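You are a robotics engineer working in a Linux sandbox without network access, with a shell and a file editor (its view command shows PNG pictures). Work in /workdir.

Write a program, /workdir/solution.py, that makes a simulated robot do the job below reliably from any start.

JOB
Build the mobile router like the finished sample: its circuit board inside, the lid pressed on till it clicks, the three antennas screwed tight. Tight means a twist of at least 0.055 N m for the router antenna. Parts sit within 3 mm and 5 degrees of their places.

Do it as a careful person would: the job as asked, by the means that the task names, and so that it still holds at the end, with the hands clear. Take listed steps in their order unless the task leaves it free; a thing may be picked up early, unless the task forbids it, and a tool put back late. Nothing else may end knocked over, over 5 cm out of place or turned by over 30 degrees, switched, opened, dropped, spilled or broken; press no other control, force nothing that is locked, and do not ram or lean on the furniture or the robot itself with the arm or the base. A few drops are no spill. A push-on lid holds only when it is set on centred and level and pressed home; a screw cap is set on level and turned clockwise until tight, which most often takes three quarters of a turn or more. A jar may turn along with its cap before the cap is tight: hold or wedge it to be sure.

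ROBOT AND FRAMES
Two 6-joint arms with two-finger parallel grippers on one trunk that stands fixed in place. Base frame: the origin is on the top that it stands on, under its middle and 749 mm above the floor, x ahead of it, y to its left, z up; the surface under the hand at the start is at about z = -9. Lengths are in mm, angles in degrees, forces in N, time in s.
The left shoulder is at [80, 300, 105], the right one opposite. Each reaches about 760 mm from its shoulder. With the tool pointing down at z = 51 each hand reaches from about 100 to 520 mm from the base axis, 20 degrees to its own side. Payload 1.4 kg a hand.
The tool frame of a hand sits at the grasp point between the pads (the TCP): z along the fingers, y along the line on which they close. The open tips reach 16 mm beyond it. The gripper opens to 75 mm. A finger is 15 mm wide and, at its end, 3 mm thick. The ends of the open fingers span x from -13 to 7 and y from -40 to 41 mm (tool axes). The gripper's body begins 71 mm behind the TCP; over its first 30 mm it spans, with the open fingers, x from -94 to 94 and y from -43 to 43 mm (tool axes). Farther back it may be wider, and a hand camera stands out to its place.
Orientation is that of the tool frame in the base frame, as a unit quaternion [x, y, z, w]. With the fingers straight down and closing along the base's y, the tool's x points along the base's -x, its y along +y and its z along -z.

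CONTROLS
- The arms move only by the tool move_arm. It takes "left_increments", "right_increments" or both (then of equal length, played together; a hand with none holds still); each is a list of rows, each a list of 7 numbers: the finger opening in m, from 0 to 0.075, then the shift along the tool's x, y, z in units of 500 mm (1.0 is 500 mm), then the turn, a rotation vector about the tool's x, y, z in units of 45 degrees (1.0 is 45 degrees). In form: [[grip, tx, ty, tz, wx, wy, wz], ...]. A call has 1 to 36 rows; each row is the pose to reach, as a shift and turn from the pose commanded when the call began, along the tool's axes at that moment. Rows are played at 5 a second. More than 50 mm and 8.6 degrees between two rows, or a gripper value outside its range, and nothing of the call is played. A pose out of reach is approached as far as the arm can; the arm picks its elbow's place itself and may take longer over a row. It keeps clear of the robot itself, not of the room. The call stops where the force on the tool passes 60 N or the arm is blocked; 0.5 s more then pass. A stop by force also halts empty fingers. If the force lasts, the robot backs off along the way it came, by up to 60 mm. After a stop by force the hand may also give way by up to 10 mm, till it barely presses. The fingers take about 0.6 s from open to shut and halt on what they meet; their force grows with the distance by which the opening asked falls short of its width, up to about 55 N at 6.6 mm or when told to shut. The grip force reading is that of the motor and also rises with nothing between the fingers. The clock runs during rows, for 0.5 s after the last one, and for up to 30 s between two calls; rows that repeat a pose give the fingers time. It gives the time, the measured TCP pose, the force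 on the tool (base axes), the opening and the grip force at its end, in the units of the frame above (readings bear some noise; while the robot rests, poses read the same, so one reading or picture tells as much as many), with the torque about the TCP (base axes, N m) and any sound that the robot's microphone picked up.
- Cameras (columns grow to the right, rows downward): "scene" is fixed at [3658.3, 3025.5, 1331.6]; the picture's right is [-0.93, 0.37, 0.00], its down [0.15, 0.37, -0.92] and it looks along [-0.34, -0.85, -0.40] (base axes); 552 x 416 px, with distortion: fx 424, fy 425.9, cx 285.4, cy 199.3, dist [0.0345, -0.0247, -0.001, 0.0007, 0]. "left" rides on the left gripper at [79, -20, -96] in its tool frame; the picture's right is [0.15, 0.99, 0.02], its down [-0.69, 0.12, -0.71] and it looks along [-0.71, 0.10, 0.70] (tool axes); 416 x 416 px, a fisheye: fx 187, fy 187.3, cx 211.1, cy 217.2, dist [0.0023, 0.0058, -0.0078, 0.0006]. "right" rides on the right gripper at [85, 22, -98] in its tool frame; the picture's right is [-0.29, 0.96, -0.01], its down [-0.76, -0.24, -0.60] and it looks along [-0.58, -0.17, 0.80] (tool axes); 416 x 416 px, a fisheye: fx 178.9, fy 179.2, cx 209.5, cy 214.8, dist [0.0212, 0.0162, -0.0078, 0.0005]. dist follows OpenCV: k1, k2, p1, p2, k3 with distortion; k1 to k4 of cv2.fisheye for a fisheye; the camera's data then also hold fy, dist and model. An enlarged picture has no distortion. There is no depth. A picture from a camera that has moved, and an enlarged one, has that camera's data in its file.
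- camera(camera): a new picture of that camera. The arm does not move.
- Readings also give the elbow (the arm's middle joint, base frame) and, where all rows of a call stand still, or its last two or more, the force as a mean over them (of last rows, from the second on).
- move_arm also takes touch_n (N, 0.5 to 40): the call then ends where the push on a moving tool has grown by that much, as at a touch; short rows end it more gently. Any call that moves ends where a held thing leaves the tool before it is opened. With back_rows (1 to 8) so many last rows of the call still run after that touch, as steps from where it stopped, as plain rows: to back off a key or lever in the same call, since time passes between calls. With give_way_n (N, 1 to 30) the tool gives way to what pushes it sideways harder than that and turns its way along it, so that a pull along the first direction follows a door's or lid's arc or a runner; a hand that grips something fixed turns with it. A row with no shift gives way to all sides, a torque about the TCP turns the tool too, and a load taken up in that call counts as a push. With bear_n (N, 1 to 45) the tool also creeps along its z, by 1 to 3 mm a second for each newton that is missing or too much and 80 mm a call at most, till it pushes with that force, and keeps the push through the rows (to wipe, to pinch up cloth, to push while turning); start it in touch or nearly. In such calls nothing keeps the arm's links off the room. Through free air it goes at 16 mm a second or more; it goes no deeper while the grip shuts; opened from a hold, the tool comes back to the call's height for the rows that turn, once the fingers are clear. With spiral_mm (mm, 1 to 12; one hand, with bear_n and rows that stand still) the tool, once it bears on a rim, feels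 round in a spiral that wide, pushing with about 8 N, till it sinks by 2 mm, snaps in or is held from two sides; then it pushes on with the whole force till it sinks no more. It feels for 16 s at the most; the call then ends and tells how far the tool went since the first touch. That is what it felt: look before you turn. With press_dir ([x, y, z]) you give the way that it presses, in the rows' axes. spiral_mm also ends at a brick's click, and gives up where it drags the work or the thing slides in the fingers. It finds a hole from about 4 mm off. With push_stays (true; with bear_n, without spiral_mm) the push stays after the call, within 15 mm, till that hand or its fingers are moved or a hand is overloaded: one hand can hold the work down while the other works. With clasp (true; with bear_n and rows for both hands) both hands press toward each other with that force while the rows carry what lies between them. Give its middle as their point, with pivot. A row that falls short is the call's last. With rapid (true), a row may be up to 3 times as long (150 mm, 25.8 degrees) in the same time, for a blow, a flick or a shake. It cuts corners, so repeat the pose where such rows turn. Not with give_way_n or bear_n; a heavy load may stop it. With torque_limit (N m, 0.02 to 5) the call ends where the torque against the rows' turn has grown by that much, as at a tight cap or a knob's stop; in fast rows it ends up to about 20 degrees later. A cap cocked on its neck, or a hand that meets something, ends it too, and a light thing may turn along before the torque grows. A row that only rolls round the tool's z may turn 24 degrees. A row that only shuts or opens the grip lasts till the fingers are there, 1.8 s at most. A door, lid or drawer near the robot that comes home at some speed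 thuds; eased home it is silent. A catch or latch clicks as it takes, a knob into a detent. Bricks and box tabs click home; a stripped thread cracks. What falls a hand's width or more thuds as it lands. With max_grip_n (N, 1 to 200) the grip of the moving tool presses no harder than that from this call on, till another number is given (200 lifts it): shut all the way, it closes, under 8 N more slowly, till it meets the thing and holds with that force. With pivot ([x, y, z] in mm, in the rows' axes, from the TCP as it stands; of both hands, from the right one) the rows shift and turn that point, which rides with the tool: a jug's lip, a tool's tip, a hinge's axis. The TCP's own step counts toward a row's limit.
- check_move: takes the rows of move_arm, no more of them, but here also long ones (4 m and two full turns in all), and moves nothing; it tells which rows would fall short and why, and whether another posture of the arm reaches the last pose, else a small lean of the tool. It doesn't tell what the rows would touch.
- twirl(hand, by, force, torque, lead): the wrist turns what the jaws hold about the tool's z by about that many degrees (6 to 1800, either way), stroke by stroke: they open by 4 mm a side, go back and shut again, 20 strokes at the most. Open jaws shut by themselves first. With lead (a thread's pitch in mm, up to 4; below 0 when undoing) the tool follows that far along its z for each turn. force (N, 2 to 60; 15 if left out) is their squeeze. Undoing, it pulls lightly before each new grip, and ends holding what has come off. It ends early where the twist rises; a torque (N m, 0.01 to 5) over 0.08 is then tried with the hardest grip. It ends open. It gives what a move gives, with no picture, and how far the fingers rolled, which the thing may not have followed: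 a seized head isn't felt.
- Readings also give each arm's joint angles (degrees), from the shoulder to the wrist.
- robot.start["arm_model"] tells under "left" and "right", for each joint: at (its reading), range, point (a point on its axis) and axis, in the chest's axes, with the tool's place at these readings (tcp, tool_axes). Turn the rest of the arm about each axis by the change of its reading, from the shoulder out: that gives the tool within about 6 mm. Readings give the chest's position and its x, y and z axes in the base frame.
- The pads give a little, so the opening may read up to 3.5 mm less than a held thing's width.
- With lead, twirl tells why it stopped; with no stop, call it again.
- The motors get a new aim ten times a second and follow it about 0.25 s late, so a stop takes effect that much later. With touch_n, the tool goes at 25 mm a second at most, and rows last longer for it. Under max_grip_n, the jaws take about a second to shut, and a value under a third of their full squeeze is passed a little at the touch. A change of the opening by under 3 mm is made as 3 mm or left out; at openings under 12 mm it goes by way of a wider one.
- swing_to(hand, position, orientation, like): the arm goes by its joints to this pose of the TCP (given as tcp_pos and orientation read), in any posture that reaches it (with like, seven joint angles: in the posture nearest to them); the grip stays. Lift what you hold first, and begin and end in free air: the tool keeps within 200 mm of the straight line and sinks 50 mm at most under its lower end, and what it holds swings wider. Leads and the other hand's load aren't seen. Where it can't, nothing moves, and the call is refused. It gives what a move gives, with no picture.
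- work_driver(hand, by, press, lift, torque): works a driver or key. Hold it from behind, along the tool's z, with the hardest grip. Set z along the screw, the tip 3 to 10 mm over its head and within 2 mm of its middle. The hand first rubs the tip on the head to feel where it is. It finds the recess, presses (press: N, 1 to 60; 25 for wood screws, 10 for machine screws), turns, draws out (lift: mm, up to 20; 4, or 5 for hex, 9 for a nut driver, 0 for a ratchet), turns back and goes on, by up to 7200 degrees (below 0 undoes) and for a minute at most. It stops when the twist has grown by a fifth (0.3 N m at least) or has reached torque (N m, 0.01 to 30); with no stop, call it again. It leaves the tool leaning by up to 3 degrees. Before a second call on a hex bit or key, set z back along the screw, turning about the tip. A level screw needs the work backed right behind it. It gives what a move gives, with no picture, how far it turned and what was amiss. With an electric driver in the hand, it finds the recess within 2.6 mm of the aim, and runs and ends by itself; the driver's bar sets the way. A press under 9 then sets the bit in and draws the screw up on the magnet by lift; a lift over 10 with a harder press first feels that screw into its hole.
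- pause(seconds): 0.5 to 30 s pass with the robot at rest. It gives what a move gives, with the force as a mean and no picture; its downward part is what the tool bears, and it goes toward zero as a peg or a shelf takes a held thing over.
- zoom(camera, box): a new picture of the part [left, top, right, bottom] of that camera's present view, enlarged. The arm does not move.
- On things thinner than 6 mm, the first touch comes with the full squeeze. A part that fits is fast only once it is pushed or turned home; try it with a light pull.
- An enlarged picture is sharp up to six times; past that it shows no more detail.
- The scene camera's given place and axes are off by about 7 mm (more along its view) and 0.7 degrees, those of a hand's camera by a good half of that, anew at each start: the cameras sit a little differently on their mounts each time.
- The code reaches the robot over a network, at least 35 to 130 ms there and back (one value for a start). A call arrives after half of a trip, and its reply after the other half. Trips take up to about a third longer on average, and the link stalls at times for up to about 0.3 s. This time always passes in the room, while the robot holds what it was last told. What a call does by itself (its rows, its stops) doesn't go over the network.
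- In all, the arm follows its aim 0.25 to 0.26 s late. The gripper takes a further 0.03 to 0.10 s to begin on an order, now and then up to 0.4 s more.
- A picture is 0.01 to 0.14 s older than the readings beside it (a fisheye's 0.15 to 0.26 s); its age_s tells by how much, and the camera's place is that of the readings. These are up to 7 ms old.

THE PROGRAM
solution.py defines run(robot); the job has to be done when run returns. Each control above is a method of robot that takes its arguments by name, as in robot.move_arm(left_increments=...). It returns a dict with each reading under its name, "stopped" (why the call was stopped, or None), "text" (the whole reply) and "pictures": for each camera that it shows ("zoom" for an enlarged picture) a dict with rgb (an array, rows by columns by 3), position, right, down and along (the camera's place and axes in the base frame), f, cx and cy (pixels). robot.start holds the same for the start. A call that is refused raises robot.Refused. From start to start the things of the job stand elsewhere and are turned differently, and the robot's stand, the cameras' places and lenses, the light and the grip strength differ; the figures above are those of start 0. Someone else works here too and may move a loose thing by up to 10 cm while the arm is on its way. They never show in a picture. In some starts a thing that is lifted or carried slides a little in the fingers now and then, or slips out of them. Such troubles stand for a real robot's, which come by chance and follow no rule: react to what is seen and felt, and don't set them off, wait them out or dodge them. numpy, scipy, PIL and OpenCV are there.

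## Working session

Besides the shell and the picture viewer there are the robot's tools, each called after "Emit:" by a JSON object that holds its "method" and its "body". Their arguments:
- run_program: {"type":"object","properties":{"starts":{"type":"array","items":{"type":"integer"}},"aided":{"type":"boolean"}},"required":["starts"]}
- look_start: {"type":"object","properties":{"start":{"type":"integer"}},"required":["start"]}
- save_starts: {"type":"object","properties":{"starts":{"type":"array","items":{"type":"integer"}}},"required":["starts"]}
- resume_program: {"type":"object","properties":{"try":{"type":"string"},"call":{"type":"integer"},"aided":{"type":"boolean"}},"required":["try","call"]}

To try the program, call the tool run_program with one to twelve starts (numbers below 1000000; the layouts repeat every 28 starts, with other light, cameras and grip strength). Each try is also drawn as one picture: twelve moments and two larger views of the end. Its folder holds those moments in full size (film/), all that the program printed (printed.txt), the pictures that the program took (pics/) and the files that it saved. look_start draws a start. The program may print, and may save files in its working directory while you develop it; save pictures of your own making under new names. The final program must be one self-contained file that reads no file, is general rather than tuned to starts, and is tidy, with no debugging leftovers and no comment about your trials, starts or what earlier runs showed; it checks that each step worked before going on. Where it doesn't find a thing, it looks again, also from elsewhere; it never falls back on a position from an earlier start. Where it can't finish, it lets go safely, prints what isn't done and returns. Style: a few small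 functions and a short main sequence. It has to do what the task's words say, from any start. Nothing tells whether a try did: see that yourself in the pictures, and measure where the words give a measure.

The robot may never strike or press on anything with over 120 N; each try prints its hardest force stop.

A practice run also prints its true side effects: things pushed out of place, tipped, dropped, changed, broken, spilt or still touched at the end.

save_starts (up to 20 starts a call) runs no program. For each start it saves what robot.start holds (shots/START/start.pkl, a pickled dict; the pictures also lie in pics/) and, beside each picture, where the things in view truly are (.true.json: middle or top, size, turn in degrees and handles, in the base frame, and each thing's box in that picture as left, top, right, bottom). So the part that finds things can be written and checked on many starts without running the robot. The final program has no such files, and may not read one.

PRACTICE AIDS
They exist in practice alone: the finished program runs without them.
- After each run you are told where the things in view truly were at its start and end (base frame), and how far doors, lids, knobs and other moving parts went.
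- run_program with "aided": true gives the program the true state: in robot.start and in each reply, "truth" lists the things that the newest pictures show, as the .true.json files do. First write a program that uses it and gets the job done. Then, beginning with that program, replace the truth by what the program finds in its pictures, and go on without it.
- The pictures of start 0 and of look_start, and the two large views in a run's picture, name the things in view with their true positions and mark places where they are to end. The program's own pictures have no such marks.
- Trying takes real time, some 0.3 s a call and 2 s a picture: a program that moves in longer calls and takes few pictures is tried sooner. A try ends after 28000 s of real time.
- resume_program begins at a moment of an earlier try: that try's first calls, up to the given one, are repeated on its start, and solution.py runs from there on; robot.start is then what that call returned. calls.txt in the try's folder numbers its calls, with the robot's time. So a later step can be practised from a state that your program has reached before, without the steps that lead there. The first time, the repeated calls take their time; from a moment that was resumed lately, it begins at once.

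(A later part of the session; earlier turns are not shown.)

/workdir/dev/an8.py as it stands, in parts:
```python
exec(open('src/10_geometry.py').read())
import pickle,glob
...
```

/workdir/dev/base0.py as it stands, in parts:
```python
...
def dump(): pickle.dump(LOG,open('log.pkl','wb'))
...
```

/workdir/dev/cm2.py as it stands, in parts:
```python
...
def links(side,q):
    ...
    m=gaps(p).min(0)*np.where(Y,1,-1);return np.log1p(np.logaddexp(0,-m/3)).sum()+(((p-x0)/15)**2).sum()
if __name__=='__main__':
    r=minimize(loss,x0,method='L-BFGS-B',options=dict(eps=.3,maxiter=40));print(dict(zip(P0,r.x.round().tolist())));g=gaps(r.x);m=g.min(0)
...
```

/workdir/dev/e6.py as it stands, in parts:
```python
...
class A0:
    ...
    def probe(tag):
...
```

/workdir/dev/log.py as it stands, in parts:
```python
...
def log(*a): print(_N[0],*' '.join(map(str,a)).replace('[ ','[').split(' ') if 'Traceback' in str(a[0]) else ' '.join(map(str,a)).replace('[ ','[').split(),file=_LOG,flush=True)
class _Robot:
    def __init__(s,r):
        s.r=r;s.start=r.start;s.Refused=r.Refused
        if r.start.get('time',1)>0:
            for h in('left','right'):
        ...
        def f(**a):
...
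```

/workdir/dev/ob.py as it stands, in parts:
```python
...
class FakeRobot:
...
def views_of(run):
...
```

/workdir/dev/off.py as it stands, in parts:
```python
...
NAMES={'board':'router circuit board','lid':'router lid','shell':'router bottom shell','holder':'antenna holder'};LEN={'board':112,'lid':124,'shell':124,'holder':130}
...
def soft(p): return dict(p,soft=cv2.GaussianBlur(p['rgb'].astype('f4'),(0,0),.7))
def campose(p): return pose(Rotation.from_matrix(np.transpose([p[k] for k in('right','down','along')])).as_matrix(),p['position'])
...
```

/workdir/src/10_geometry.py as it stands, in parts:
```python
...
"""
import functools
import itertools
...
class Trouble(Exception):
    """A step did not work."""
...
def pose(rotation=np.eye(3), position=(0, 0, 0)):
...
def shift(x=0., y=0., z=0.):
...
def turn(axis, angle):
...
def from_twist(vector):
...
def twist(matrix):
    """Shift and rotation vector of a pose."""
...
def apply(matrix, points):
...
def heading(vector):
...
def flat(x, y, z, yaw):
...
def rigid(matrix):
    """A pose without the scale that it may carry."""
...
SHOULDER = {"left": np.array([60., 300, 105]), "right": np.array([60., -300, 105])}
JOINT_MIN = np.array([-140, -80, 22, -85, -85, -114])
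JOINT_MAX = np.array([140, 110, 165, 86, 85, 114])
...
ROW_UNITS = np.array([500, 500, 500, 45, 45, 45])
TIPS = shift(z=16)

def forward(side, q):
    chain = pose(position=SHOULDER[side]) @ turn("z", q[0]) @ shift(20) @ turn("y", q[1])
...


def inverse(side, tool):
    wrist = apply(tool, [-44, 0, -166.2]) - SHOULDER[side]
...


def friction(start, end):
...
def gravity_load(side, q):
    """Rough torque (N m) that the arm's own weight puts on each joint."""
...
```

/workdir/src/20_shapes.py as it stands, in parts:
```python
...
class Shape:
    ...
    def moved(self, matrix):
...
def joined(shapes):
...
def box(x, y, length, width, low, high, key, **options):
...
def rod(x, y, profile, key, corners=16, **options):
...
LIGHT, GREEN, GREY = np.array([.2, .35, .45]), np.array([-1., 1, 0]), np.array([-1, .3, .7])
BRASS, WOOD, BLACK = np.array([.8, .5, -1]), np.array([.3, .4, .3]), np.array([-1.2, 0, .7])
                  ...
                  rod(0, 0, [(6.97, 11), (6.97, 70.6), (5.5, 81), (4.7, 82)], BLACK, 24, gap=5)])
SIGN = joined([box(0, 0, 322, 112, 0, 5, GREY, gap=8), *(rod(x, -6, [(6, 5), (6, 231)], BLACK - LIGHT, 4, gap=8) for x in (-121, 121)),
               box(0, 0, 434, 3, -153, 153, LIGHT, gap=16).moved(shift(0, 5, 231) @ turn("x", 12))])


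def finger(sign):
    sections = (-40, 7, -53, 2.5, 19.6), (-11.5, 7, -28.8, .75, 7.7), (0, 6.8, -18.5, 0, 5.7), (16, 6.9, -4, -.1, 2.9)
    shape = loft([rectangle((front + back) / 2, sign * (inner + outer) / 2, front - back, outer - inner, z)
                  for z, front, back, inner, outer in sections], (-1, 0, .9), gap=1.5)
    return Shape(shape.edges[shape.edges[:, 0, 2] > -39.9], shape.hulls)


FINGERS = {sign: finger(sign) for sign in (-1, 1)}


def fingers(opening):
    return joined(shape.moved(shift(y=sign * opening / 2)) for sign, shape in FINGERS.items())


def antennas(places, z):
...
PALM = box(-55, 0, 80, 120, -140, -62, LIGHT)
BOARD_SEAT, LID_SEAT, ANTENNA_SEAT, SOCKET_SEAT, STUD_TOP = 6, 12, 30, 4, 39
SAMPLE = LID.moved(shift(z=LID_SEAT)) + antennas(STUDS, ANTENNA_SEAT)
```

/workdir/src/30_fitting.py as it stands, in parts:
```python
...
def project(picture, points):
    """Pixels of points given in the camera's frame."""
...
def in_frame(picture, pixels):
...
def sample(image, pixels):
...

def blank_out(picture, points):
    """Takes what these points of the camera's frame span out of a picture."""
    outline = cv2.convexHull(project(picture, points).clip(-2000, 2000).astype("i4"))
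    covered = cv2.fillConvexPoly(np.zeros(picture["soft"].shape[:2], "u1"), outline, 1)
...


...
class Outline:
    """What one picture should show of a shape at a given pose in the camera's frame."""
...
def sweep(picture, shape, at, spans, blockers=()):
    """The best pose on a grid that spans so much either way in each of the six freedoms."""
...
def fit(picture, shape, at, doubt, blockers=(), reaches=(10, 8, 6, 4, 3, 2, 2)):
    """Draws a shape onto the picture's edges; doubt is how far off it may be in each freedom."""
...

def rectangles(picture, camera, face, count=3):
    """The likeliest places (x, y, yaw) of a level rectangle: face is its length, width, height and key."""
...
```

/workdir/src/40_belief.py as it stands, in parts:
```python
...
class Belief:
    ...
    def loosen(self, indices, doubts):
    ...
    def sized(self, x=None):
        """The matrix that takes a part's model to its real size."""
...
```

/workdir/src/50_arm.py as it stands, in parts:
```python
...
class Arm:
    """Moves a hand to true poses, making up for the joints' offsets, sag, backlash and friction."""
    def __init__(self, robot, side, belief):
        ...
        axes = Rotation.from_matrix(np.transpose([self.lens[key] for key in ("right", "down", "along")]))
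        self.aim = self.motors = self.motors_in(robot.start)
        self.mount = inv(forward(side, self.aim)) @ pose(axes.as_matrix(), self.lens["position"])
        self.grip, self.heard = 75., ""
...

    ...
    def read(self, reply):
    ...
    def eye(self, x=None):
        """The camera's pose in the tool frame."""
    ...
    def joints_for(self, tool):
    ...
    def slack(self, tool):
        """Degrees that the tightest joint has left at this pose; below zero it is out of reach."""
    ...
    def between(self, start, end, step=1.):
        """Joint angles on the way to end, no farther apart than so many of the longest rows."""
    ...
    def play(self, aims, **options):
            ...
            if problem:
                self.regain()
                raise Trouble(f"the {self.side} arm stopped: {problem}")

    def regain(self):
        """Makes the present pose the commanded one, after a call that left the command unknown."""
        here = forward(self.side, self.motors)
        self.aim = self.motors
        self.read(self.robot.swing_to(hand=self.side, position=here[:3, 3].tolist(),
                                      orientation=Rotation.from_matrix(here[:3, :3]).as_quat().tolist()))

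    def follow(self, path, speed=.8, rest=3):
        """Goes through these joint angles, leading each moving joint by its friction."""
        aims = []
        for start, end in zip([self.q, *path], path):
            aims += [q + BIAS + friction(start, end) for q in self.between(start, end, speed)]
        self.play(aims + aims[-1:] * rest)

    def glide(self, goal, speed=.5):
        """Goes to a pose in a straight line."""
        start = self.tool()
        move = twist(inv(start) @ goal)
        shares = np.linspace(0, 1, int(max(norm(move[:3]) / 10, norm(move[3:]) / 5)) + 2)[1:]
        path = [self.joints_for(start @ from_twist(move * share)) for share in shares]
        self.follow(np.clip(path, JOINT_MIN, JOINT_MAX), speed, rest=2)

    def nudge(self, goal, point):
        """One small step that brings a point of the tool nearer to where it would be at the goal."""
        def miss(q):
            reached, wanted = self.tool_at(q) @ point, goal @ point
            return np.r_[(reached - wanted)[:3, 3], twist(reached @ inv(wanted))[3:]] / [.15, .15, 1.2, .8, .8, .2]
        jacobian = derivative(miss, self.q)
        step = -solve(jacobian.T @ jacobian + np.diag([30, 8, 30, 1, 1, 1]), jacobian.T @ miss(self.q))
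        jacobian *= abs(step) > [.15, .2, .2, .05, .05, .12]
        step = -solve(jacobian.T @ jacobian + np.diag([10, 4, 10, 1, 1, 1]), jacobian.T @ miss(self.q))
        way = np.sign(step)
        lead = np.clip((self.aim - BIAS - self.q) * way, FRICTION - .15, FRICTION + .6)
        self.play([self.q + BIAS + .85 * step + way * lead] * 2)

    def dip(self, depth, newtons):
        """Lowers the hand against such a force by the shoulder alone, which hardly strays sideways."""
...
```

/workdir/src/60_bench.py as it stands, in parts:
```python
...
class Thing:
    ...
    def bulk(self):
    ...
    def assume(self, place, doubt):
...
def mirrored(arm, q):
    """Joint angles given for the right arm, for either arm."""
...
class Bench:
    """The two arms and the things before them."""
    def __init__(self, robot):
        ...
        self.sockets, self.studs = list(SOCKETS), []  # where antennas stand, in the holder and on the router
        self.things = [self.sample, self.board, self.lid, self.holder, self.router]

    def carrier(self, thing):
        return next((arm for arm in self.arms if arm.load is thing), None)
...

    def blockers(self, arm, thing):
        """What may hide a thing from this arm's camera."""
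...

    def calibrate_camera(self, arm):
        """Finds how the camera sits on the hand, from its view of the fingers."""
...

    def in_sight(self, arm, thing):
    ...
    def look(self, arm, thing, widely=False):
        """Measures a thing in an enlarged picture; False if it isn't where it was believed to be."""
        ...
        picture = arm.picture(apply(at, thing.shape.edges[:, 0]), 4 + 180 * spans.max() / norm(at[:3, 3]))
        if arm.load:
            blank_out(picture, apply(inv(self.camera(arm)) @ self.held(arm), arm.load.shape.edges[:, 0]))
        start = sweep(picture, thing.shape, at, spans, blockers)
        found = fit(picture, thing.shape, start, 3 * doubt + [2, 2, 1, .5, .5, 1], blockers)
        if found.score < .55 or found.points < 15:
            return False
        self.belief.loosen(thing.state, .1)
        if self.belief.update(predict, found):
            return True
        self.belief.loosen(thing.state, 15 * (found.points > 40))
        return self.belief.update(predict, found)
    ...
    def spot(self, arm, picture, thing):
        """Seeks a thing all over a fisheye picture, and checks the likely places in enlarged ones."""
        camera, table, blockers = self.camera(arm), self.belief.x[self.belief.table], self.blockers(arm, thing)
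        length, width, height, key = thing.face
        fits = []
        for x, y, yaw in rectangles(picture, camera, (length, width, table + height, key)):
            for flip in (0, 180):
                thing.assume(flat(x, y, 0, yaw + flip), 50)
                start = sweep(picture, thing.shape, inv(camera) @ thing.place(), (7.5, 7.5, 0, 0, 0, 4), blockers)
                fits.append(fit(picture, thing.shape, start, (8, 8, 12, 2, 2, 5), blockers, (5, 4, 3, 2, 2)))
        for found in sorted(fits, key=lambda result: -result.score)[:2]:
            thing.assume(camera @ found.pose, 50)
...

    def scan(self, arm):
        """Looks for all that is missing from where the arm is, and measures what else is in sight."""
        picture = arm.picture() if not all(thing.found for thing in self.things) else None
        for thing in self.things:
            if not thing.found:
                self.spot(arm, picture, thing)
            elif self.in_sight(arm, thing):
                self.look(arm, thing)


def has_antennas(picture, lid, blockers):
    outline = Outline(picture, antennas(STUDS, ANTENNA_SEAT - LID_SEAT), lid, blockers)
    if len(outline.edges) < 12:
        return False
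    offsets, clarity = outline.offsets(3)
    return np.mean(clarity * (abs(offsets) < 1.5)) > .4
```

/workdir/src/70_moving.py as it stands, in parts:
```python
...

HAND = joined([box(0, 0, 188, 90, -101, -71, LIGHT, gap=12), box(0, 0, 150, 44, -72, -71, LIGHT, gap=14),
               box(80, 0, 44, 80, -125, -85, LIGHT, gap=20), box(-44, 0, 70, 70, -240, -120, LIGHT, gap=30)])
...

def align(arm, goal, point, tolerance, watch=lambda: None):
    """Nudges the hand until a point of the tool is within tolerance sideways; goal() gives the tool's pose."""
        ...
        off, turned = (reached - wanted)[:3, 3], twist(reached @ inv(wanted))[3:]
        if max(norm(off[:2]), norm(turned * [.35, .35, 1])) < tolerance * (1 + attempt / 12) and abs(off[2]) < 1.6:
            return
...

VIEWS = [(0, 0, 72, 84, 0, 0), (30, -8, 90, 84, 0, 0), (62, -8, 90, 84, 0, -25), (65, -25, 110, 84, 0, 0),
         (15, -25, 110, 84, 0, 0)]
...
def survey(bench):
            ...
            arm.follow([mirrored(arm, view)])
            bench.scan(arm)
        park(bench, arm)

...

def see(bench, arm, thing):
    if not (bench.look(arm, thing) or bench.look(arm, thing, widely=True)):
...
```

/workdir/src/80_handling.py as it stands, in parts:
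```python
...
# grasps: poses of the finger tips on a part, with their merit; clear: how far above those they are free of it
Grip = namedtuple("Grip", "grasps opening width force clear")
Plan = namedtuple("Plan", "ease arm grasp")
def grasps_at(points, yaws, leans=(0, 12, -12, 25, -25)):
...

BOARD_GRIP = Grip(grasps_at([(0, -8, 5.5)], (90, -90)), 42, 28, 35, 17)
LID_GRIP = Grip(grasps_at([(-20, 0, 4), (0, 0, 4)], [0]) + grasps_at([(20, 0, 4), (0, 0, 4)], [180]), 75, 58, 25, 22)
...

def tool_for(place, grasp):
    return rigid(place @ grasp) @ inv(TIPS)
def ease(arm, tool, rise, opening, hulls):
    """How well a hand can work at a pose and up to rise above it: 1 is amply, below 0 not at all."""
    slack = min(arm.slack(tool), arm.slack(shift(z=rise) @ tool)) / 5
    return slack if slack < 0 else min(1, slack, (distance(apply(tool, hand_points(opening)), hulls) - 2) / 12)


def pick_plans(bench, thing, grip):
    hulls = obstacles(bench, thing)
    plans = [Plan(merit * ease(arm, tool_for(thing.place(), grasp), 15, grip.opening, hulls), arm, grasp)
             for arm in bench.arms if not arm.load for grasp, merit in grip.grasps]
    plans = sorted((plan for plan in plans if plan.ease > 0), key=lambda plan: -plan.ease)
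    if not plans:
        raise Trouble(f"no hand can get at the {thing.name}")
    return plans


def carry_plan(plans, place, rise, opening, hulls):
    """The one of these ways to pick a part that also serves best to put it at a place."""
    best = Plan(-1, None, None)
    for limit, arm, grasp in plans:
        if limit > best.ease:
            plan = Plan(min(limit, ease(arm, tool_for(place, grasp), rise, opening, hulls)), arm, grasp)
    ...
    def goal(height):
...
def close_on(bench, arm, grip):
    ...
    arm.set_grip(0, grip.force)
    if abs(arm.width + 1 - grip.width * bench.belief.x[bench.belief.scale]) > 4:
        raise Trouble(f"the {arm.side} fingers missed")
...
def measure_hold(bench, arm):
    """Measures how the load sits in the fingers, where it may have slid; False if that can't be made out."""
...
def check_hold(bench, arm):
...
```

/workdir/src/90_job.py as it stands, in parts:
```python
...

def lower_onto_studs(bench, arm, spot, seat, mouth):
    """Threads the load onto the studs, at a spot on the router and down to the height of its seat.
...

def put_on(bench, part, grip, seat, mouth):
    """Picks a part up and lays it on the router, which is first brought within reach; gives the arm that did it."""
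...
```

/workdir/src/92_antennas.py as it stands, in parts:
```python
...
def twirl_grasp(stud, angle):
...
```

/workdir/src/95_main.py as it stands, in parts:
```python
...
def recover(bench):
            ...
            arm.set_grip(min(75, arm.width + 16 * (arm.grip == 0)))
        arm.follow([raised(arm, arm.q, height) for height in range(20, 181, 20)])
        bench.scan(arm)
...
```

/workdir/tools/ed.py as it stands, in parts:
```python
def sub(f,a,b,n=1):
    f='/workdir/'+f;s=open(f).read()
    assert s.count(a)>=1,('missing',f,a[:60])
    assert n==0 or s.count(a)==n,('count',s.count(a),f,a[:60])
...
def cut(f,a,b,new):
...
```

```bash
cd /workdir && cat > /tmp/e.py <<'E'
exec(open('/workdir/tools/ed.py').read())
cut('src/30_fitting.py','def rectangles(',None,'''def rectangles(views, face, table):
    """The likeliest places of a level rectangle, whose face gives length, width, height and key."""
    (length, width, height, key), cell = face, 3.
    x, y = np.mgrid[-60:750:cell, -570:570:cell]
    slopes = []
    for picture, camera in views:
        pixels = project(picture, apply(inv(camera), np.stack([x, y, np.full(x.shape, table + height)], -1)))
        keyed = cv2.GaussianBlur(np.log(sample(picture["soft"], pixels) + 12) @ np.float32(key), (0, 0), 1.1)
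        seen = in_frame(picture, pixels) & (np.hypot(x - camera[0, 3], y - camera[1, 3]) < 330 + length)
        slopes.append(np.stack(np.gradient(np.where(seen, keyed, np.nan)), -1).clip(-.1, .1))
    slope = np.nansum(slopes, 0) / np.isfinite(slopes).sum(0).clip(1 + len(views) // 4).astype("f4")
    yaws, scores = np.arange(0, 180, 930 / max(length, 124)), []
    for yaw in yaws:
        sides = []
        for quarter, (out, along) in enumerate([(length, width), (width, length)] * 2):
            axes = turn("z", yaw + 90 * quarter)[:2, :2].astype("f4")
            edge = (slope @ -axes[:, 0]).clip(-.02, .08)
            probes = [axes @ (out / 2, along * share) / cell for share in np.linspace(-.42, .42, int(along / 12))]
            sides.append(sum(np.roll(edge, -probe.round().astype(int), (0, 1)) for probe in probes) / len(probes))
        scores.append(np.mean(sides, 0) + .5 * np.min(sides, 0))
    best, places = np.max(scores, 0) * (x > 20), []
    for _ in range(3):
        peak = np.unravel_index(best.argmax(), best.shape)
        if best[peak] > .015:
            places.append(flat(x[peak], y[peak], table, yaws[np.argmax([score[peak] for score in scores])]))
        best[np.hypot(x - x[peak], y - y[peak]) < 35] = 0
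    return [place @ turn("z", flip) for place in places for flip in (0, 180)]
''')
E
python3 /tmp/e.py; cat > dev/sg.py <<'E'
exec(open('dev/ob.py').read())
for run in [f'031_start{n}' for n in(0,1,2,4,6,7,8,9,10,11)]+[f'030_start{n}' for n in(5,16,22,23)]:
    b,V=views_of(run);t=time.time();views=[];BL=[]
    for p,C,T,side,q in V[:10]:
        for sh in [FINGERS[s].moved(shift(y=s*37.5)) for s in(-1,1)]+[PALM]: blank_out(p,apply(inv(C)@T,sh.edges[:,0]))
        views.append((p,C));BL.append((fingers(75)+PALM).moved(inv(C)@T).hulls)
    R=[]
    for W in rectangles(views,(322,112,4,GREY),b.belief.x[1]):
        if W[:2,1]@W[:2,3]<0: continue
        F=[fit(p,SIGN,inv(C)@W,(10,10,3,.5,.5,2),bl,(5,3,2)) for (p,C),bl in zip(views,BL)]
        d=np.median([twist(inv(W)@C@f.pose) for f,(p,C) in zip(F,views)],0)
        R.append('%.2f(%d,%d,%d)[%d %d %d]'%(np.mean([f.score for f in F]),W[0,3],W[1,3],heading(W[:,0]),*d[[0,1,5]]))
    print(run[9:],*R,'%.1fs'%(time.time()-t))
cv2.imwrite('v/t.jpg',grid([np.nan_to_num(views[i][0]['soft'][...,::-1]).astype('u1') for i in(1,6)],2))
E
python3 dev/sg.py
```

```text
0 0.37(543,15,-90)[1 3 0] 0.16(468,174,-41)[0 -1 0] 0.09(717,-63,-142)[0 -1 0] 0.5s
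1 0.39(543,78,-84)[2 4 1] 0.16(390,168,-93)[-1 0 0] 0.17(372,-51,-58)[0 0 0] 0.5s
2 0.42(561,39,-87)[0 3 0] 0.22(408,300,-90)[-1 3 0] 0.13(396,144,-96)[0 0 0] 0.5s
4 0.36(546,78,-84)[0 1 0] 0.17(390,192,-78)[0 4 0] 0.19(384,333,-90)[0 0 0] 0.5s
6 0.36(540,-3,-90)[2 1 0] 0.20(405,279,-96)[0 2 0] 0.19(501,165,-3)[4 1 0] 0.5s
7 0.45(543,75,-84)[0 4 0] 0.13(333,-153,-81)[1 0 0] 0.21(354,201,-133)[-2 1 0] 0.5s
8 0.41(564,57,-87)[0 3 0] 0.14(249,-141,-44)[0 -1 0] 0.23(408,321,-87)[-3 5 0] 0.5s
9 0.39(537,-3,-90)[1 5 0] 0.22(537,-48,-90)[0 3 0] 0.13(468,144,-38)[0 0 0] 0.5s
10 0.44(561,57,-87)[1 3 0] 0.20(411,162,-90)[0 3 0] 0.25(414,321,-90)[-1 1 0] 0.5s
11 0.44(564,-27,-96)[0 4 0] 0.18(21,0,-3)[0 0 0] 0.13(450,-153,-174)[1 0 0] 0.5s
5 0.41(516,111,-87)[1 2 0] 0.24(516,147,-87)[0 2 0] 0.21(408,-36,-159)[0 0 0] 0.5s
16 0.33(546,18,-87)[-1 2 0] 0.20(396,288,-90)[0 6 0] 0.15(396,117,-90)[-1 3 0] 0.5s
22 0.37(540,132,-84)[0 5 0] 0.15(312,-51,-70)[0 0 0] 0.20(387,399,-90)[0 0 0] 0.5s
23 0.41(555,69,-84)[0 6 0] 0.14(474,207,-29)[0 0 0] 0.19(342,78,-122)[-2 0 0] 0.5s
```

```bash
cd /workdir && cat > /tmp/e.py <<'E'
exec(open('/workdir/tools/ed.py').read())
cut('src/10_geometry.py','def forward(','def inverse(','''def links(side, q):
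    """The poses of the upper arm, the forearm's end, the wrist and the tool."""
    upper = pose(position=SHOULDER[side]) @ turn("z", q[0]) @ shift(20) @ turn("y", q[1])
    fore = upper @ shift(z=264) @ turn("y", q[2]) @ shift(-60, 0, 245)
    wrist = fore @ turn("y", q[3]) @ shift(z=74)
    return upper, fore, wrist, wrist @ turn("x", q[4]) @ turn("z", q[5]) @ shift(44, 0, 166.2)


def forward(side, q):
    return links(side, q)[-1]


''')
sub('src/10_geometry.py','[-140, -80, 22,','[-140, -50, 22,')
# ---- arm
sub('src/50_arm.py','''                self.regain()
                raise''','''                self.aim = self.motors
                raise''')
cut('src/50_arm.py','    def regain(','    def follow(','''    def regain(self):
        """Makes the present pose the commanded one, which a call that fell short leaves unknown."""
        here = forward(self.side, self.motors)
        reply = self.robot.swing_to(hand=self.side, position=here[:3, 3].tolist(),
                                    orientation=Rotation.from_matrix(here[:3, :3]).as_quat().tolist())
        self.aim = self.motors
        self.read(reply)

    def admits(self, tool):
        """Whether the robot, which keeps clear of itself, lets the hand come down to this pose."""
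        q = self.joints_for(tool)
        aim = q + 1.5 * friction(self.joints_for(shift(z=15) @ tool), q)
        row = [self.grip / 1000, *(twist(inv(forward(self.side, self.aim)) @ forward(self.side, aim)) / ROW_UNITS).tolist()]
        return "no clear posture" not in self.robot.check_move(**{self.side + "_increments": [row]})["text"]

    def within_limits(self, q):
        """These joint angles with the tool leaning outward, about its tips, as far as the wrist needs."""
        tool = forward(self.side, q)
        pivot = flat(*(tool @ TIPS)[:3, 3], q[0])
        for lean in range(2, 60, 2):
            if q[3] <= JOINT_MAX[3] and q[2] >= JOINT_MIN[2]:
                break
            q = inverse(self.side, pivot @ turn("y", -lean) @ inv(pivot) @ tool)
        return np.clip(q, JOINT_MIN, JOINT_MAX)

    def raised(self, q, height):
        """These joint angles with the tool lifted to a height."""
        while (missing := height - forward(self.side, q)[2, 3]) > 3:
            q, last = self.within_limits(inverse(self.side, shift(z=min(missing, 50)) @ forward(self.side, q))), q
            if abs(q - last).max() < .2 or q[1] == JOINT_MIN[1]:
                break
        return q

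''')
sub('src/50_arm.py','''        path = [self.joints_for(start @ from_twist(move * share)) for share in shares]
        self.follow(np.clip(path, JOINT_MIN, JOINT_MAX), speed, rest=2)''','''        path = [self.within_limits(self.joints_for(start @ from_twist(move * share))) for share in shares]
        self.follow(path, speed, rest=2)''')
# ---- bench
sub('src/60_bench.py','''        self.things = [self.sample, self.board, self.lid, self.holder, self.router]
''','''        self.things = [self.sample, self.board, self.lid, self.holder, self.router]
        self.fixtures = FIXTURES
''')
cut('src/60_bench.py','    def blockers(','    def calibrate_camera(','''    def hand(self, arm):
        """The pieces of a hand, and its load, in its camera's frame."""
        pieces = [PALM, *(shape.moved(shift(y=sign * arm.width / 2)) for sign, shape in FINGERS.items())]
        pieces += [arm.load.shape.moved(arm.hold @ self.belief.sized())] if arm.load else []
        return [piece.moved(inv(arm.eye() @ self.belief.sized())) for piece in pieces]

    def blockers(self, arm, thing):
        """What may hide a thing from this arm's camera."""
        others = [other for other in self.things if other.found and other is not thing]
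        shapes = [other.shape.moved(inv(self.camera(arm)) @ other.place()) for other in others]
        return joined(shapes + self.hand(arm)[:3 if arm.load is thing else 4]).hulls

    def overview(self, arm):
        """A fisheye picture without the hand, and the pose that it was taken from."""
        picture = arm.picture()
        for piece in self.hand(arm):
            blank_out(picture, piece)
        return picture, self.camera(arm)

''')
cut('src/60_bench.py','        if arm.load:\n            blank_out','        if found.score < .55 or','''        if arm.load:
            blank_out(picture, self.hand(arm)[-1])
        doubt = 3 * doubt + [2, 2, 1, .5, .5, 1]
        found = fit(picture, thing.shape, at, doubt, blockers, (5, 4, 3, 2, 2))
        in_view = widely or Outline(picture, thing.shape, at, blockers).share > .7
        if in_view:
            swept = fit(picture, thing.shape, sweep(picture, thing.shape, at, spans, blockers), doubt, blockers)
            found = swept if swept.score > found.score + .05 else found
''')
sub('src/60_bench.py','15 * (found.points > 40))','15 * in_view)')
cut('src/60_bench.py','        length, width, height, key = thing.face\n        fits','        for found in sorted','''        fits = []
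        for place in rectangles([(picture, camera)], thing.face, table):
            thing.assume(place, 50)
            start = sweep(picture, thing.shape, inv(camera) @ thing.place(), (7.5, 7.5, 0, 0, 0, 4), blockers)
            fits.append(fit(picture, thing.shape, start, (8, 8, 12, 2, 2, 5), blockers, (5, 4, 3, 2, 2)))
''')
cut('src/60_bench.py','    def scan(','def has_antennas','''    def scan(self, arm):
        """Looks for all that is missing from where the arm is, and measures what else is in sight."""
        picture, _ = self.overview(arm)
        for thing in self.things:
            if not thing.found and not self.carrier(thing):
                self.spot(arm, picture, thing)
            elif thing.found and self.in_sight(arm, thing):
                self.look(arm, thing)
        return picture, rigid(self.camera(arm))

    def find_sign(self, views):
        """Adds the sign that leans over the table, with what stands behind it, to the fixtures."""
        def score(place):
            fits = [fit(picture, SIGN, inv(camera) @ place, (10, 10, 3, .5, .5, 2), (), (5, 3, 2)) for picture, camera in views]
            return np.mean([found.score for found in fits])
        places = rectangles(views, (322, 112, 4, GREY), self.belief.x[self.belief.table])
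        places = [place for place in places if place[:2, 1] @ place[:2, 3] > 250]
        if places:
            self.fixtures += SIGN_SPACE.moved(max(places, key=score))


''')
sub('src/60_bench.py','''        picture, _ = self.overview(arm)
''','''        picture = arm.picture()
        for piece in self.hand(arm):
            blank_out(picture, piece)
''')
sub('src/60_bench.py','        return picture, rigid(self.camera(arm))\n','        return picture\n')
cut('src/60_bench.py','    def overview(','    def calibrate_camera(','')
sub('src/30_fitting.py','''def blank_out(picture, points):
    """Takes what these points of the camera's frame span out of a picture."""
    outline = cv2.convexHull(project(picture, points).clip''','''def blank_out(picture, shape):
    """Takes a shape, given in the camera's frame, out of a picture."""
    outline = cv2.convexHull(project(picture, shape.edges[:, 0]).clip''')
cut('src/20_shapes.py','SIGN = joined','def finger(sign','''SIGN = joined([box(0, 0, 322, 112, 0, 5, GREY, gap=8),
               box(0, 0, 434, 3, -153, 153, LIGHT, gap=16).moved(shift(0, 5, 231) @ turn("x", 12))]
              + [rod(x, -6, [(6, 5), (6, 231)], BLACK - LIGHT, 4, gap=8) for x in (-121, 121)])


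def space(x, y, z, gap=999):
    """A box to keep clear of, given by its extent along each axis."""
    return box(np.mean(x), np.mean(y), np.ptp(x), np.ptp(y), *z, LIGHT, gap=gap)


SIGN_SPACE = joined([space((-165, 165), (-60, 60), (0, 6)), space((-230, 230), (-36, 60), (0, 400)),
                     space((-480, 480), (60, 400), (0, 160))])
FIXTURES = joined([rod(0, 0, [(50, -10), (50, 45)], LIGHT), space((-18, 18), (-18, 18), (45, 700))]
                  + [space((24, 96), (y - 100, y + 100), (-10, 20)) for y in (-300, 300)]
                  + [rod(60, y, [(45, 20), (45, 150)], LIGHT, gap=999) for y in (-300, 300)])


''')
# ---- moving
cut('src/70_moving.py','HAND = joined','def align(','''HAND = joined([space((-97, 10), (-46, 46), (-101, -71), 14), space((58, 96), (-25, 25), (-125, -85), 19),
               space((-79, -9), (-35, 35), (-170, -120), 25)])
WRIST = space((-85, 35), (-38, 38), (-104, 31), 35).edges[:, 0]
FOREARM = space((-30, 30), (-35, 35), (-245, 0), 35).edges[:, 0]
UPPER_ARM = space((-39, 39), (-45, 45), (0, 264)) + space((-50, 50), (-38, 38), (-46, 46))
# Where the robot doesn't let an arm go: round its pole, the arms' feet and the other, parked arm.
GUARDED = {side: joined([rod(0, 0, [(64, -50), (64, 51)], LIGHT, gap=999), space((-14, 14), (-14, 14), (45, 700)),
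                         rod(60, y, [(56, -50), (56, 80)], LIGHT, gap=999), space((-80, 280), (-.84 * y, -2 * y), (-50, 500))]
                        + [space((12, 108), (foot - 120, foot + 120), (-50, 59)) for foot in (y, -y)])
           for side, (_, y, _) in SHOULDER.items()}


def distance(points, hulls):
    return min((points @ planes[:, :3].T + planes[:, 3]).max(1).min() for planes in hulls)


def obstacles(bench, *left_out):
    things = [thing for thing in bench.things if thing.found and thing not in left_out]
    return bench.fixtures.hulls + [planes for thing in things for planes in thing.bulk().moved(thing.place()).hulls]


@functools.cache
def hand_points(opening):
    return np.r_[HAND.edges[:, 0], fingers(opening).edges[::8, 0]]


def gaps(arm, q, opening, hulls, load=np.zeros((0, 3))):
    """How far an arm at these joint angles, with its load's points, keeps from the hulls and from the robot itself."""
    upper, fore, wrist, tool = links(arm.side, q)
    hand = np.r_[apply(tool, hand_points(round(opening))), apply(wrist, WRIST)]
    points = np.r_[hand, apply(fore, FOREARM)]
    outer = distance(apply(arm.tool_at(q) @ inv(tool), np.r_[points, apply(tool, load)]), hulls)
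    return outer, min(distance(points, GUARDED[arm.side].hulls), distance(apply(inv(upper), hand), UPPER_ARM.hulls))


def clearance(bench, arm):
    """A function that tells how far an arm, as it is loaded now, would keep from everything at given joint angles."""
    load = apply(arm.hold @ bench.belief.sized(), arm.load.bulk().edges[::4, 0]) if arm.load else np.zeros((0, 3))
    hulls = obstacles(bench)
    return lambda q: min(gaps(arm, q, max(arm.width, arm.grip), hulls, load))


def travel(bench, arm, goal):
    """Goes to these joint angles by the lowest route that keeps the arm and its load clear."""
    clear, routes = clearance(bench, arm), []
    enough = np.clip(min(clear(arm.q), clear(goal)) - 1, 8, 22)
    middle = (arm.q + goal) / 2
    for height, posture in itertools.product(range(0, 290, 28), (middle[1:4], (-5, 115, 70), (10, 100, 70))):
        over = [arm.raised(q, height) for q in (arm.q, np.r_[middle[0], posture, middle[4:]], goal)]
        gap = min(map(clear, arm.between(over[0], over[1], .8) + arm.between(over[1], over[2], .8)))
        routes.append((gap - height / 100, over))
        if gap > enough:
            break
    else:
        over = max(routes, key=lambda route: route[0])[1]
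    rise, fall = ([arm.raised(q, z) for z in np.arange(*(forward(arm.side, at)[2, 3] for at in (q, top)), 25)[1:]]
                  for q, top in ((arm.q, over[0]), (goal, over[2])))
    path = [arm.q, *rise, *over, *fall[::-1], goal]
    arm.follow([q for last, q in zip(path, path[1:]) if abs(q - last).max() > .01] or [goal])


def park(bench, arm):
    travel(bench, arm, mirrored(arm, (-25, -25, 118, 84, 0, 0)))


def visit(bench, arm, tool):
    """Brings a hand to a pose, or as near as it reaches, with the other arm out of the way."""
    for other in bench.arms:
        if other is not arm and mirrored(other, other.q)[0] > -20:
            park(bench, other)
    travel(bench, arm, arm.within_limits(arm.joints_for(tool)))


''')
sub('src/70_moving.py','''        if max(norm(off[:2]), norm(turned * [.35, .35, 1])) < tolerance * (1 + attempt / 12) and abs(off[2]) < 1.6:''',
'''        if max(norm(off[:2]) / tolerance, norm(turned * [.35, .35, 1]) / tolerance, abs(off[2]) / 1.5) < 1 + attempt / 10:''')
cut('src/70_moving.py','VIEWS = [','def see(','''VIEWS = [(-8, -8, 84, 84, 0, 0), (32, -14, 96, 84, 0, 0), (62, -8, 90, 84, 0, -25), (65, -25, 110, 84, 0, 0),
         (15, -25, 110, 84, 0, 0)]
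MORE_VIEWS = [(0, 0, 72, 84, 0, 0), (-20, -5, 82, 84, 0, 0), (5, 10, 55, 80, 0, 0), (25, 0, 72, 84, 0, -60),
              (45, 10, 55, 84, 0, 0), (50, 0, 75, 84, 0, 70), (55, -8, 90, 84, 0, -80), (40, -30, 110, 84, 0, 0),
              (-20, -25, 115, 84, 0, 0)]


def survey(bench):
    """Calibrates both cameras and arms, and finds the things on the way, without reaching out."""
    for arm in bench.arms:
        arm.follow([arm.q - (0, 10, 0, 0, 0, 0), np.r_[arm.q[0], -14, 96, 84, 0, 0], mirrored(arm, (-5, -25, 118, 84, 0, 0))])
        bench.calibrate_camera(arm)
    shots = []
    for arm in bench.arms:
        for view in VIEWS:
            arm.follow([mirrored(arm, view)])
            shots.append((bench.scan(arm), copy.copy(arm)))
        park(bench, arm)
    bench.find_sign([(picture, rigid(bench.camera(arm))) for picture, arm in shots])


def find_all(bench):
    """Looks for whatever is lost, from one viewpoint after another."""
    for thing in [thing for thing in bench.things if not bench.carrier(thing)]:
        last_seen = thing.place()[:3, 3]
        views = [(arm, mirrored(arm, view)) for view in VIEWS + MORE_VIEWS for arm in bench.arms]
        views.sort(key=lambda view: norm(apply(view[0].tool_at(view[1]), (-60, 0, 0))[:2] - last_seen[:2]))
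        for arm, view in views:
            if not thing.found and clearance(bench, arm)(view) > 10:
                visit(bench, arm, arm.tool_at(view))
                bench.scan(arm)
        if not thing.found:
            raise Trouble(f"the {thing.name} is nowhere to be seen")


''')
sub('src/10_geometry.py','import functools','import copy\nimport functools')
# ---- handling
cut('src/80_handling.py','BOARD_GRIP =','def tool_for(','''def across(height):
    """Grasps across the lid or the shell, best where they leave the camera a view past its end."""
    return [grasp for way, yaw in ((1, 0), (-1, 180))
            for grasp in grasps_at([(way * x, 0, height) for x in (-18, 0, 18, -38, 38)], [yaw])]


BOARD_GRIP = Grip(grasps_at([(0, -8, 5.5)], (90, -90, 0, 180)), 42, (22, 28), 35, 17)
LID_GRIP = Grip(across(4), 75, (58, 58), 30, 22)
SHELL_GRIP = Grip(across(2.5), 75, (58, 58), 35, 34)
PRESS = Grip(grasps_at([(0, -3, ANTENNA_SEAT)], (0, 180, 90, -30, 30, 150, 210), (0, 12, -12)), 0, (0, 0), 0, 0)
ANTENNA_GRIP = Grip(grasps_at([(0, 0, 56)], range(0, 360, 30)), 30, (14, 14), 30, 34)
SCREW_GRIP = Grip([], 28, (14, 14), 50, 30)
STRAY_GRIP = Grip(grasps_at([(10, 0, 3.5)], [0], (32, 20)) + grasps_at([(10, 0, 3.5)], [180], (-32, -20)), 30, (14, 14), 30, 18)


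''')
sub('src/80_handling.py','"grasps opening width force clear"','"grasps opening widths force clear"')
sub('src/80_handling.py','if abs(arm.width + 1 - grip.width * bench.belief.x[bench.belief.scale]) > 4:','if not grip.widths[0] - 5 < arm.width / bench.belief.x[bench.belief.scale] < grip.widths[1] + 3:')
cut('src/80_handling.py','    slack = min(arm.slack','def carry_plan','''    slack = min(arm.slack(tool), arm.slack(shift(z=rise) @ tool)) / 5
    if slack < 0:
        return slack
    outer, inner = np.min([gaps(arm, arm.joints_for(shift(z=z) @ tool), opening, hulls) for z in (0, rise)], 0)
    return min(1, slack, (outer - 2) / 12, (inner + 8) / 30)


def pick_plans(bench, thing, grip):
    hulls = obstacles(bench, thing)
    plans = [(ease(arm, tool_for(thing.place(), grasp), 15, grip.opening, hulls), merit, arm, grasp)
             for arm in bench.arms if not arm.load for grasp, merit in grip.grasps]
    plans = [Plan(easy * merit, arm, grasp) for easy, merit, arm, grasp in plans
             if easy == 1 or easy > 0 and arm.admits(tool_for(thing.place(), grasp))]
    if not plans:
        raise Trouble(f"no hand can get at the {thing.name}")
    return sorted(plans, key=lambda plan: -plan.ease)


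''')
sub('src/95_main.py','raised(arm, arm.q, height)','arm.raised(arm.q, height)')
sub('src/95_main.py','''        bench.scan(arm)
    find_all''','''        arm.regain()
        bench.scan(arm)
    find_all''')
cut('src/90_job.py','def lower_onto_studs','def put_on','''def vantage(bench, arm, tool):
    """A pose beside this one from which the camera sees the router past the load."""
    hulls, blockers, router = obstacles(bench), joined(bench.hand(arm)).hulls, bench.router

    def worth(aside):
        camera = aside @ tool @ arm.eye() @ bench.belief.sized()
        share = Outline(arm.lens, router.shape, inv(camera) @ router.place(), blockers).share
        return min(share, .85) - norm(aside[:3, 3]) / 500 + min(0, ease(arm, aside @ tool, 0, arm.width, hulls) - .3)
    asides = [shift(*turn("z", angle)[:2, 0] * far) for angle in range(0, 360, 30) for far in (30, 55, 80)]
    clear = clearance(bench, arm)
    return max([pose()] + [aside for aside in asides if clear(arm.joints_for(aside @ tool)) > 6], key=worth) @ tool


def lower_onto_studs(bench, arm, spot, seat, mouth):
    """Threads the load onto the studs, at a spot on the router and down to the height of its seat.

    The mouth is the point of the part that the middle stud, or the only one, enters.
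    """
    router, entry = bench.router, STUD_TOP - mouth[2]

    def tool_at(height):
        return rigid(router.place() @ spot @ shift(z=height)) @ inv(arm.hold)

    def above(height):
        return ((arm.tool() - tool_at(height)) @ arm.hold @ shift(*mouth))[2, 3]

    def watch():
        return arm.load is bench.lid or bench.look(arm, router)
    visit(bench, arm, vantage(bench, arm, tool_at(STUD_TOP + 22)))
    for aside in ((0, 0), (0, 0), (1.1, 0), (-1.1, 0), (0, 1.1), (0, -1.1)):
        check_hold(bench, arm)
        arm.glide(vantage(bench, arm, tool_at(STUD_TOP + 12)))
        see(bench, arm, router)
        arm.glide(tool_at(STUD_TOP + 10))
        check_hold(bench, arm)
        point = arm.hold @ shift(*mouth)
        align(arm, lambda: tool_at(STUD_TOP + 10), point, 2.5, watch)
        arm.glide(over(arm, tool_at(entry), point, 4.5), .2)
        align(arm, lambda: over(arm, tool_at(entry) @ shift(*aside), point, 3.5), point, .5, watch)
        arm.dip(above(entry - 4.5), 4)
        bench.belief.loosen(router.state, 2)
        measure_hold(bench, arm)
        if above(entry) < -3.3:
            return arm.glide(tool_at(seat - 2), .15)
        arm.glide(tool_at(STUD_TOP + 12), .3)
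    raise Trouble(f"the {arm.load.name} does not go onto the studs")


''')
E
python3 /tmp/e.py && sh tools/mk.sh; grep -h " sample " runs/03[01]*/log.txt | grep -c board
```

```text
26
```

```bash
cd /workdir && cat > dev/lay.py <<'E'
exec(open('/workdir/dev/off.py').read())
SG={0:(543,15,-90),1:(543,78,-84),2:(561,39,-87),3:(555,80,-90),4:(546,78,-84),5:(516,111,-87),6:(540,-3,-90),7:(543,75,-84),8:(564,57,-87),9:(537,-3,-90),10:(561,57,-87),11:(564,-27,-96),12:(520,-60,-136),13:(532,25,-98),14:(555,10,-91),15:(550,122,-84),16:(546,18,-87),17:(565,-90,-90),18:(560,55,-88),19:(520,40,-92),20:(558,-30,-93),21:(580,100,-86),22:(540,132,-84),23:(555,69,-84),24:(570,-60,-95),25:(540,-60,-87),26:(565,10,-85),27:(585,20,-83)}
out={}
for n in range(28):
    d=survey(n);R=[]
    for e in [e for e in d['log'] if e['kind']=='view'][:5]:
        p=soft(e['pic']);C=campose(p);bl=(fingers(75)+PALM).moved(inv(C)@forward(e['side'],e['q'])).hulls
        for W in rectangles([(p,C)],(124,58,48,LIGHT),-4):
            f=fit(p,SAMPLE,sweep(p,SAMPLE,inv(C)@W@shift(z=25),(7.5,7.5,0,0,0,4),bl),(8,8,12,2,2,5),bl,(5,4,3,2,2));W=C@f.pose
            if norm(W[:2,3]-d['truth']['router lid']['centre'][:2])>70: R.append((f.points,W[0,3],W[1,3],heading(W[:,0])))
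    out[n]=dict(sign=SG[n],sample=max(R)[1:],**{k:(*d['truth'][v]['centre'][:2],d['truth'][v]['yaw']) for k,v in NAMES.items()})
pickle.dump(out,open('/workdir/dev/lay.pkl','wb'));print({n:np.round(o['sample']).astype(int).tolist() for n,o in out.items()})
E
python3 dev/lay.py; cat > dev/sim.py <<'E'
exec(open('/workdir/dev/ob.py').read())
LAY=pickle.load(open('/workdir/dev/lay.pkl','rb'));OUT=[];B=[None]
def _follow(s,path,*a,**k): s.q=s.aim=s.motors=np.array(path[-1]);s.weight=gravity_load(s.side,s.q);s.path=path
Arm.follow=_follow;Arm.relax=lambda s:0;Arm.ramp=lambda s,*a:0;Arm.regain=lambda s:0
def _sg(s,o,f=0): s.grip=o;s.width=o or s.width
Arm.set_grip=_sg;Arm.admits=lambda s,t:gaps(s,s.joints_for(t),40,FIXTURES.hulls)[1]>0
Arm.dip=lambda s,d,n:s.glide(shift(z=-d)@s.tool())
Bench.look=lambda *a,**k:True;Bench.measure=lambda s,arm,shape,place,*a:(place,1);Bench.clicked=lambda s:True;Bench.scan=lambda *a:0
def align(arm,goal,*a): arm.glide(goal())
def close_on(b,arm,grip): arm.width=grip.widths[1];arm.grip=0
def stroke(b,arm,stud,angles):
    g=np.min([gaps(arm,arm.joints_for(tool_for(b.router.place(),twirl_grasp(stud,a))),28,obstacles(b,b.router)) for a in angles],0);OUT.append(f'{arm.side[0]}{len(angles)*5}'+('!%d,%d'%tuple(g) if g.min()<5 else ''));return 0
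def follow_router(*a): pass
_tr=travel
def travel(b,arm,goal):
    q=arm.q;c=clearance(b,arm);arm.width=arm.grip or arm.width;_tr(b,arm,goal);P=[q,*arm.path];g=min(c(x) for s,e in zip(P,P[1:]) for x in arm.between(s,e,.5))
    if g<min(3,c(q)): OUT.append('TRAVEL%d(goal %d)'%(g,c(goal)))
_tk=take
def take(b,arm,thing,grasp,grip):
    if grip is not SCREW_GRIP: OUT.append('%s:%s%.1f'%(thing.name[:2],arm.side[0],ease(arm,tool_for(thing.place(),grasp),15,grip.opening,obstacles(b,thing))))
    _tk(b,arm,thing,grasp,grip)
_sd=set_down
def set_down(b,arm,place): OUT.append('>(%d,%d)'%tuple(place[:2,3]));_sd(b,arm,place)
_lo=lower_onto_studs
def lower_onto_studs(b,arm,spot,seat,m):
    e=ease(arm,rigid(b.router.place()@spot@shift(z=seat))@inv(arm.hold),30,arm.width+16,obstacles(b,b.router))
    if e<.8: OUT.append('put%.1f'%e)
    _lo(b,arm,spot,seat,m)
def setup(n,seed=0):
    L=LAY[n];b=Bench(FakeRobot(survey(0)['start']));b.fixtures+=SIGN_SPACE.moved(flat(*L['sign'][:2],-4,L['sign'][2]));rng=np.random.default_rng(n+100*seed)
    for t in b.things: t.assume(flat(*L[t.name][:2],0,L[t.name][2]),1);t.found=True
    for a in b.arms: b.belief.x[a.offsets]=rng.normal(0,1.8*(seed>0),6);a.follow([mirrored(a,(-25,-25,118,84,0,0))])
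    return b
if __name__=='__main__':
  for n in eval(sys.argv[1]):
    b=setup(n,int(sys.argv[2]) if len(sys.argv)>2 else 0);OUT.clear();t=time.process_time()
    try:
        for st in [insert_board,lay_lid_on,press_lid,make_room_to_screw]+[set_antenna,tighten]*3: st(b)
    except Trouble as e: OUT.append('TROUBLE '+str(e))
    print(n,' '.join(OUT).replace('1.0',''),'%ds'%(time.process_time()-t),flush=True)
E
cat > tools/sim.sh <<'E'
cd /workdir; export OMP_NUM_THREADS=1 OPENBLAS_NUM_THREADS=1; python3 dev/sim.py "range(0,28,2)" $1 > /tmp/a 2>&1 & python3 dev/sim.py "range(1,28,2)" $1 > /tmp/b 2>&1; wait; sort -n /tmp/a /tmp/b
E
time sh tools/sim.sh
```

```text
{0: [408, 190, -92], 1: [372, 254, -84], 2: [375, 246, -86], 3: [404, 241, -90], 4: [388, 236, -86], 5: [396, 274, -87], 6: [391, 209, -90], 7: [380, 240, -85], 8: [416, 217, -90], 9: [381, 187, -88], 10: [404, 235, -94], 11: [446, 175, -97], 12: [500, 171, -46], 13: [396, 242, -96], 14: [439, 192, -94], 15: [386, 276, -91], 16: [417, 181, -89], 17: [410, 106, -90], 18: [378, 237, -83], 19: [432, 290, -89], 20: [428, 152, -96], 21: [429, 288, -86], 22: [372, 308, -83], 23: [398, 255, -87], 24: [394, 131, -92], 25: [373, 113, -86], 26: [396, 183, -86], 27: [409, 181, -82]}
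0 sh:r >(160,-144) bo:r li:r sh:r >(184,-24) ho:l l240 ho:l l235 ho:l l235 9s
1 bo:r li:r sh:l >(328,48) ho:l l235 ho:l l235 ho:l0.9 l235 8s
2 bo:r li:r sh:r >(208,-48) ho:l l235 ho:l l235 ho:l l235 11s
3 bo:l sh:r >(160,96) li:r ho:l l245 ho:l l245 ho:l l240 7s
4 bo:l li:r sh:l >(208,-24) ho:l l235 ho:l l240 ho:l l235 13s
5 bo:l li:l ho:l l235 ho:l0.7 l240 ho:l0.7 l235 7s
6 bo:r li:r sh:l >(232,-24) ho:l l235 ho:l l235 ho:l l235 12s
7 sh:l >(328,-24) bo:r li:l sh:l >(208,0) ho:l l240 ho:l l240 ho:l l235 12s
8 bo:r li:r sh:r >(232,-24) ho:l l235 ho:l l235 ho:l l235 11s
9 TROUBLE no hand can get at the board 0s
10 bo:r li:l sh:l >(304,144) ho:l l240 ho:l l235 ho:l l235 10s
11 bo:r li:l sh:l >(280,48) ho:l l235 ho:l l235 ho:l l240 10s
12 sh:l0.2 >(184,216) bo:l li:l put0.7 ho:l l255 ho:l l250 ho:l l245 6s
13 bo:r li:r sh:l >(208,0) ho:l l235 ho:l l235 ho:l l235 9s
14 bo:r li:r sh:l >(184,-48) ho:l l235 ho:l l235 ho:l l235 8s
15 bo:r li:r sh:l >(280,24) ho:l l235 ho:l l235 ho:l l235 8s
16 bo:r li:l sh:l >(184,-48) ho:l l235 ho:l TRAVEL-3(goal 31) l235 ho:l l235 8s
17 sh:r >(376,-120) bo:r0.4 li:r sh:r >(280,0) ho:l l235 ho:l l235 ho:l l235 11s
18 bo:r li:r ho:l l240 ho:l l235 ho:l l235 6s
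19 bo:r li:r0.8 sh:r >(208,-48) ho:l l235 ho:l l235 ho:l l235 11s
20 bo:r li:r sh:l >(208,-24) ho:l l240 ho:l l235 ho:l l235 11s
21 bo:l sh:l >(328,-72) li:l0.9 sh:l >(208,-24) ho:l l240 ho:l l235 ho:l l235 12s
22 bo:l li:r ho:l l240 ho:l l235 ho:l l240 8s
23 bo:r li:r sh:l >(280,48) ho:l l235 ho:l l235 ho:l l235 7s
24 bo:r li:r sh:r >(160,-24) ho:l TRAVEL-16(goal 31) l240!1,7 ho:l l235 ho:l l235 10s
25 sh:l >(160,0) bo:r li:r sh:l >(160,0) ho:l l240 ho:l l235 ho:l TRAVEL-1(goal 31) l235 10s
26 bo:r li:r ho:l l235 ho:l l235 ho:l l235 7s
27 bo:r li:l sh:l >(280,48) ho:l l235 ho:l l240 ho:l l235 9s
real	2m18.913s
user	4m26.384s
sys	0m0.249s
```

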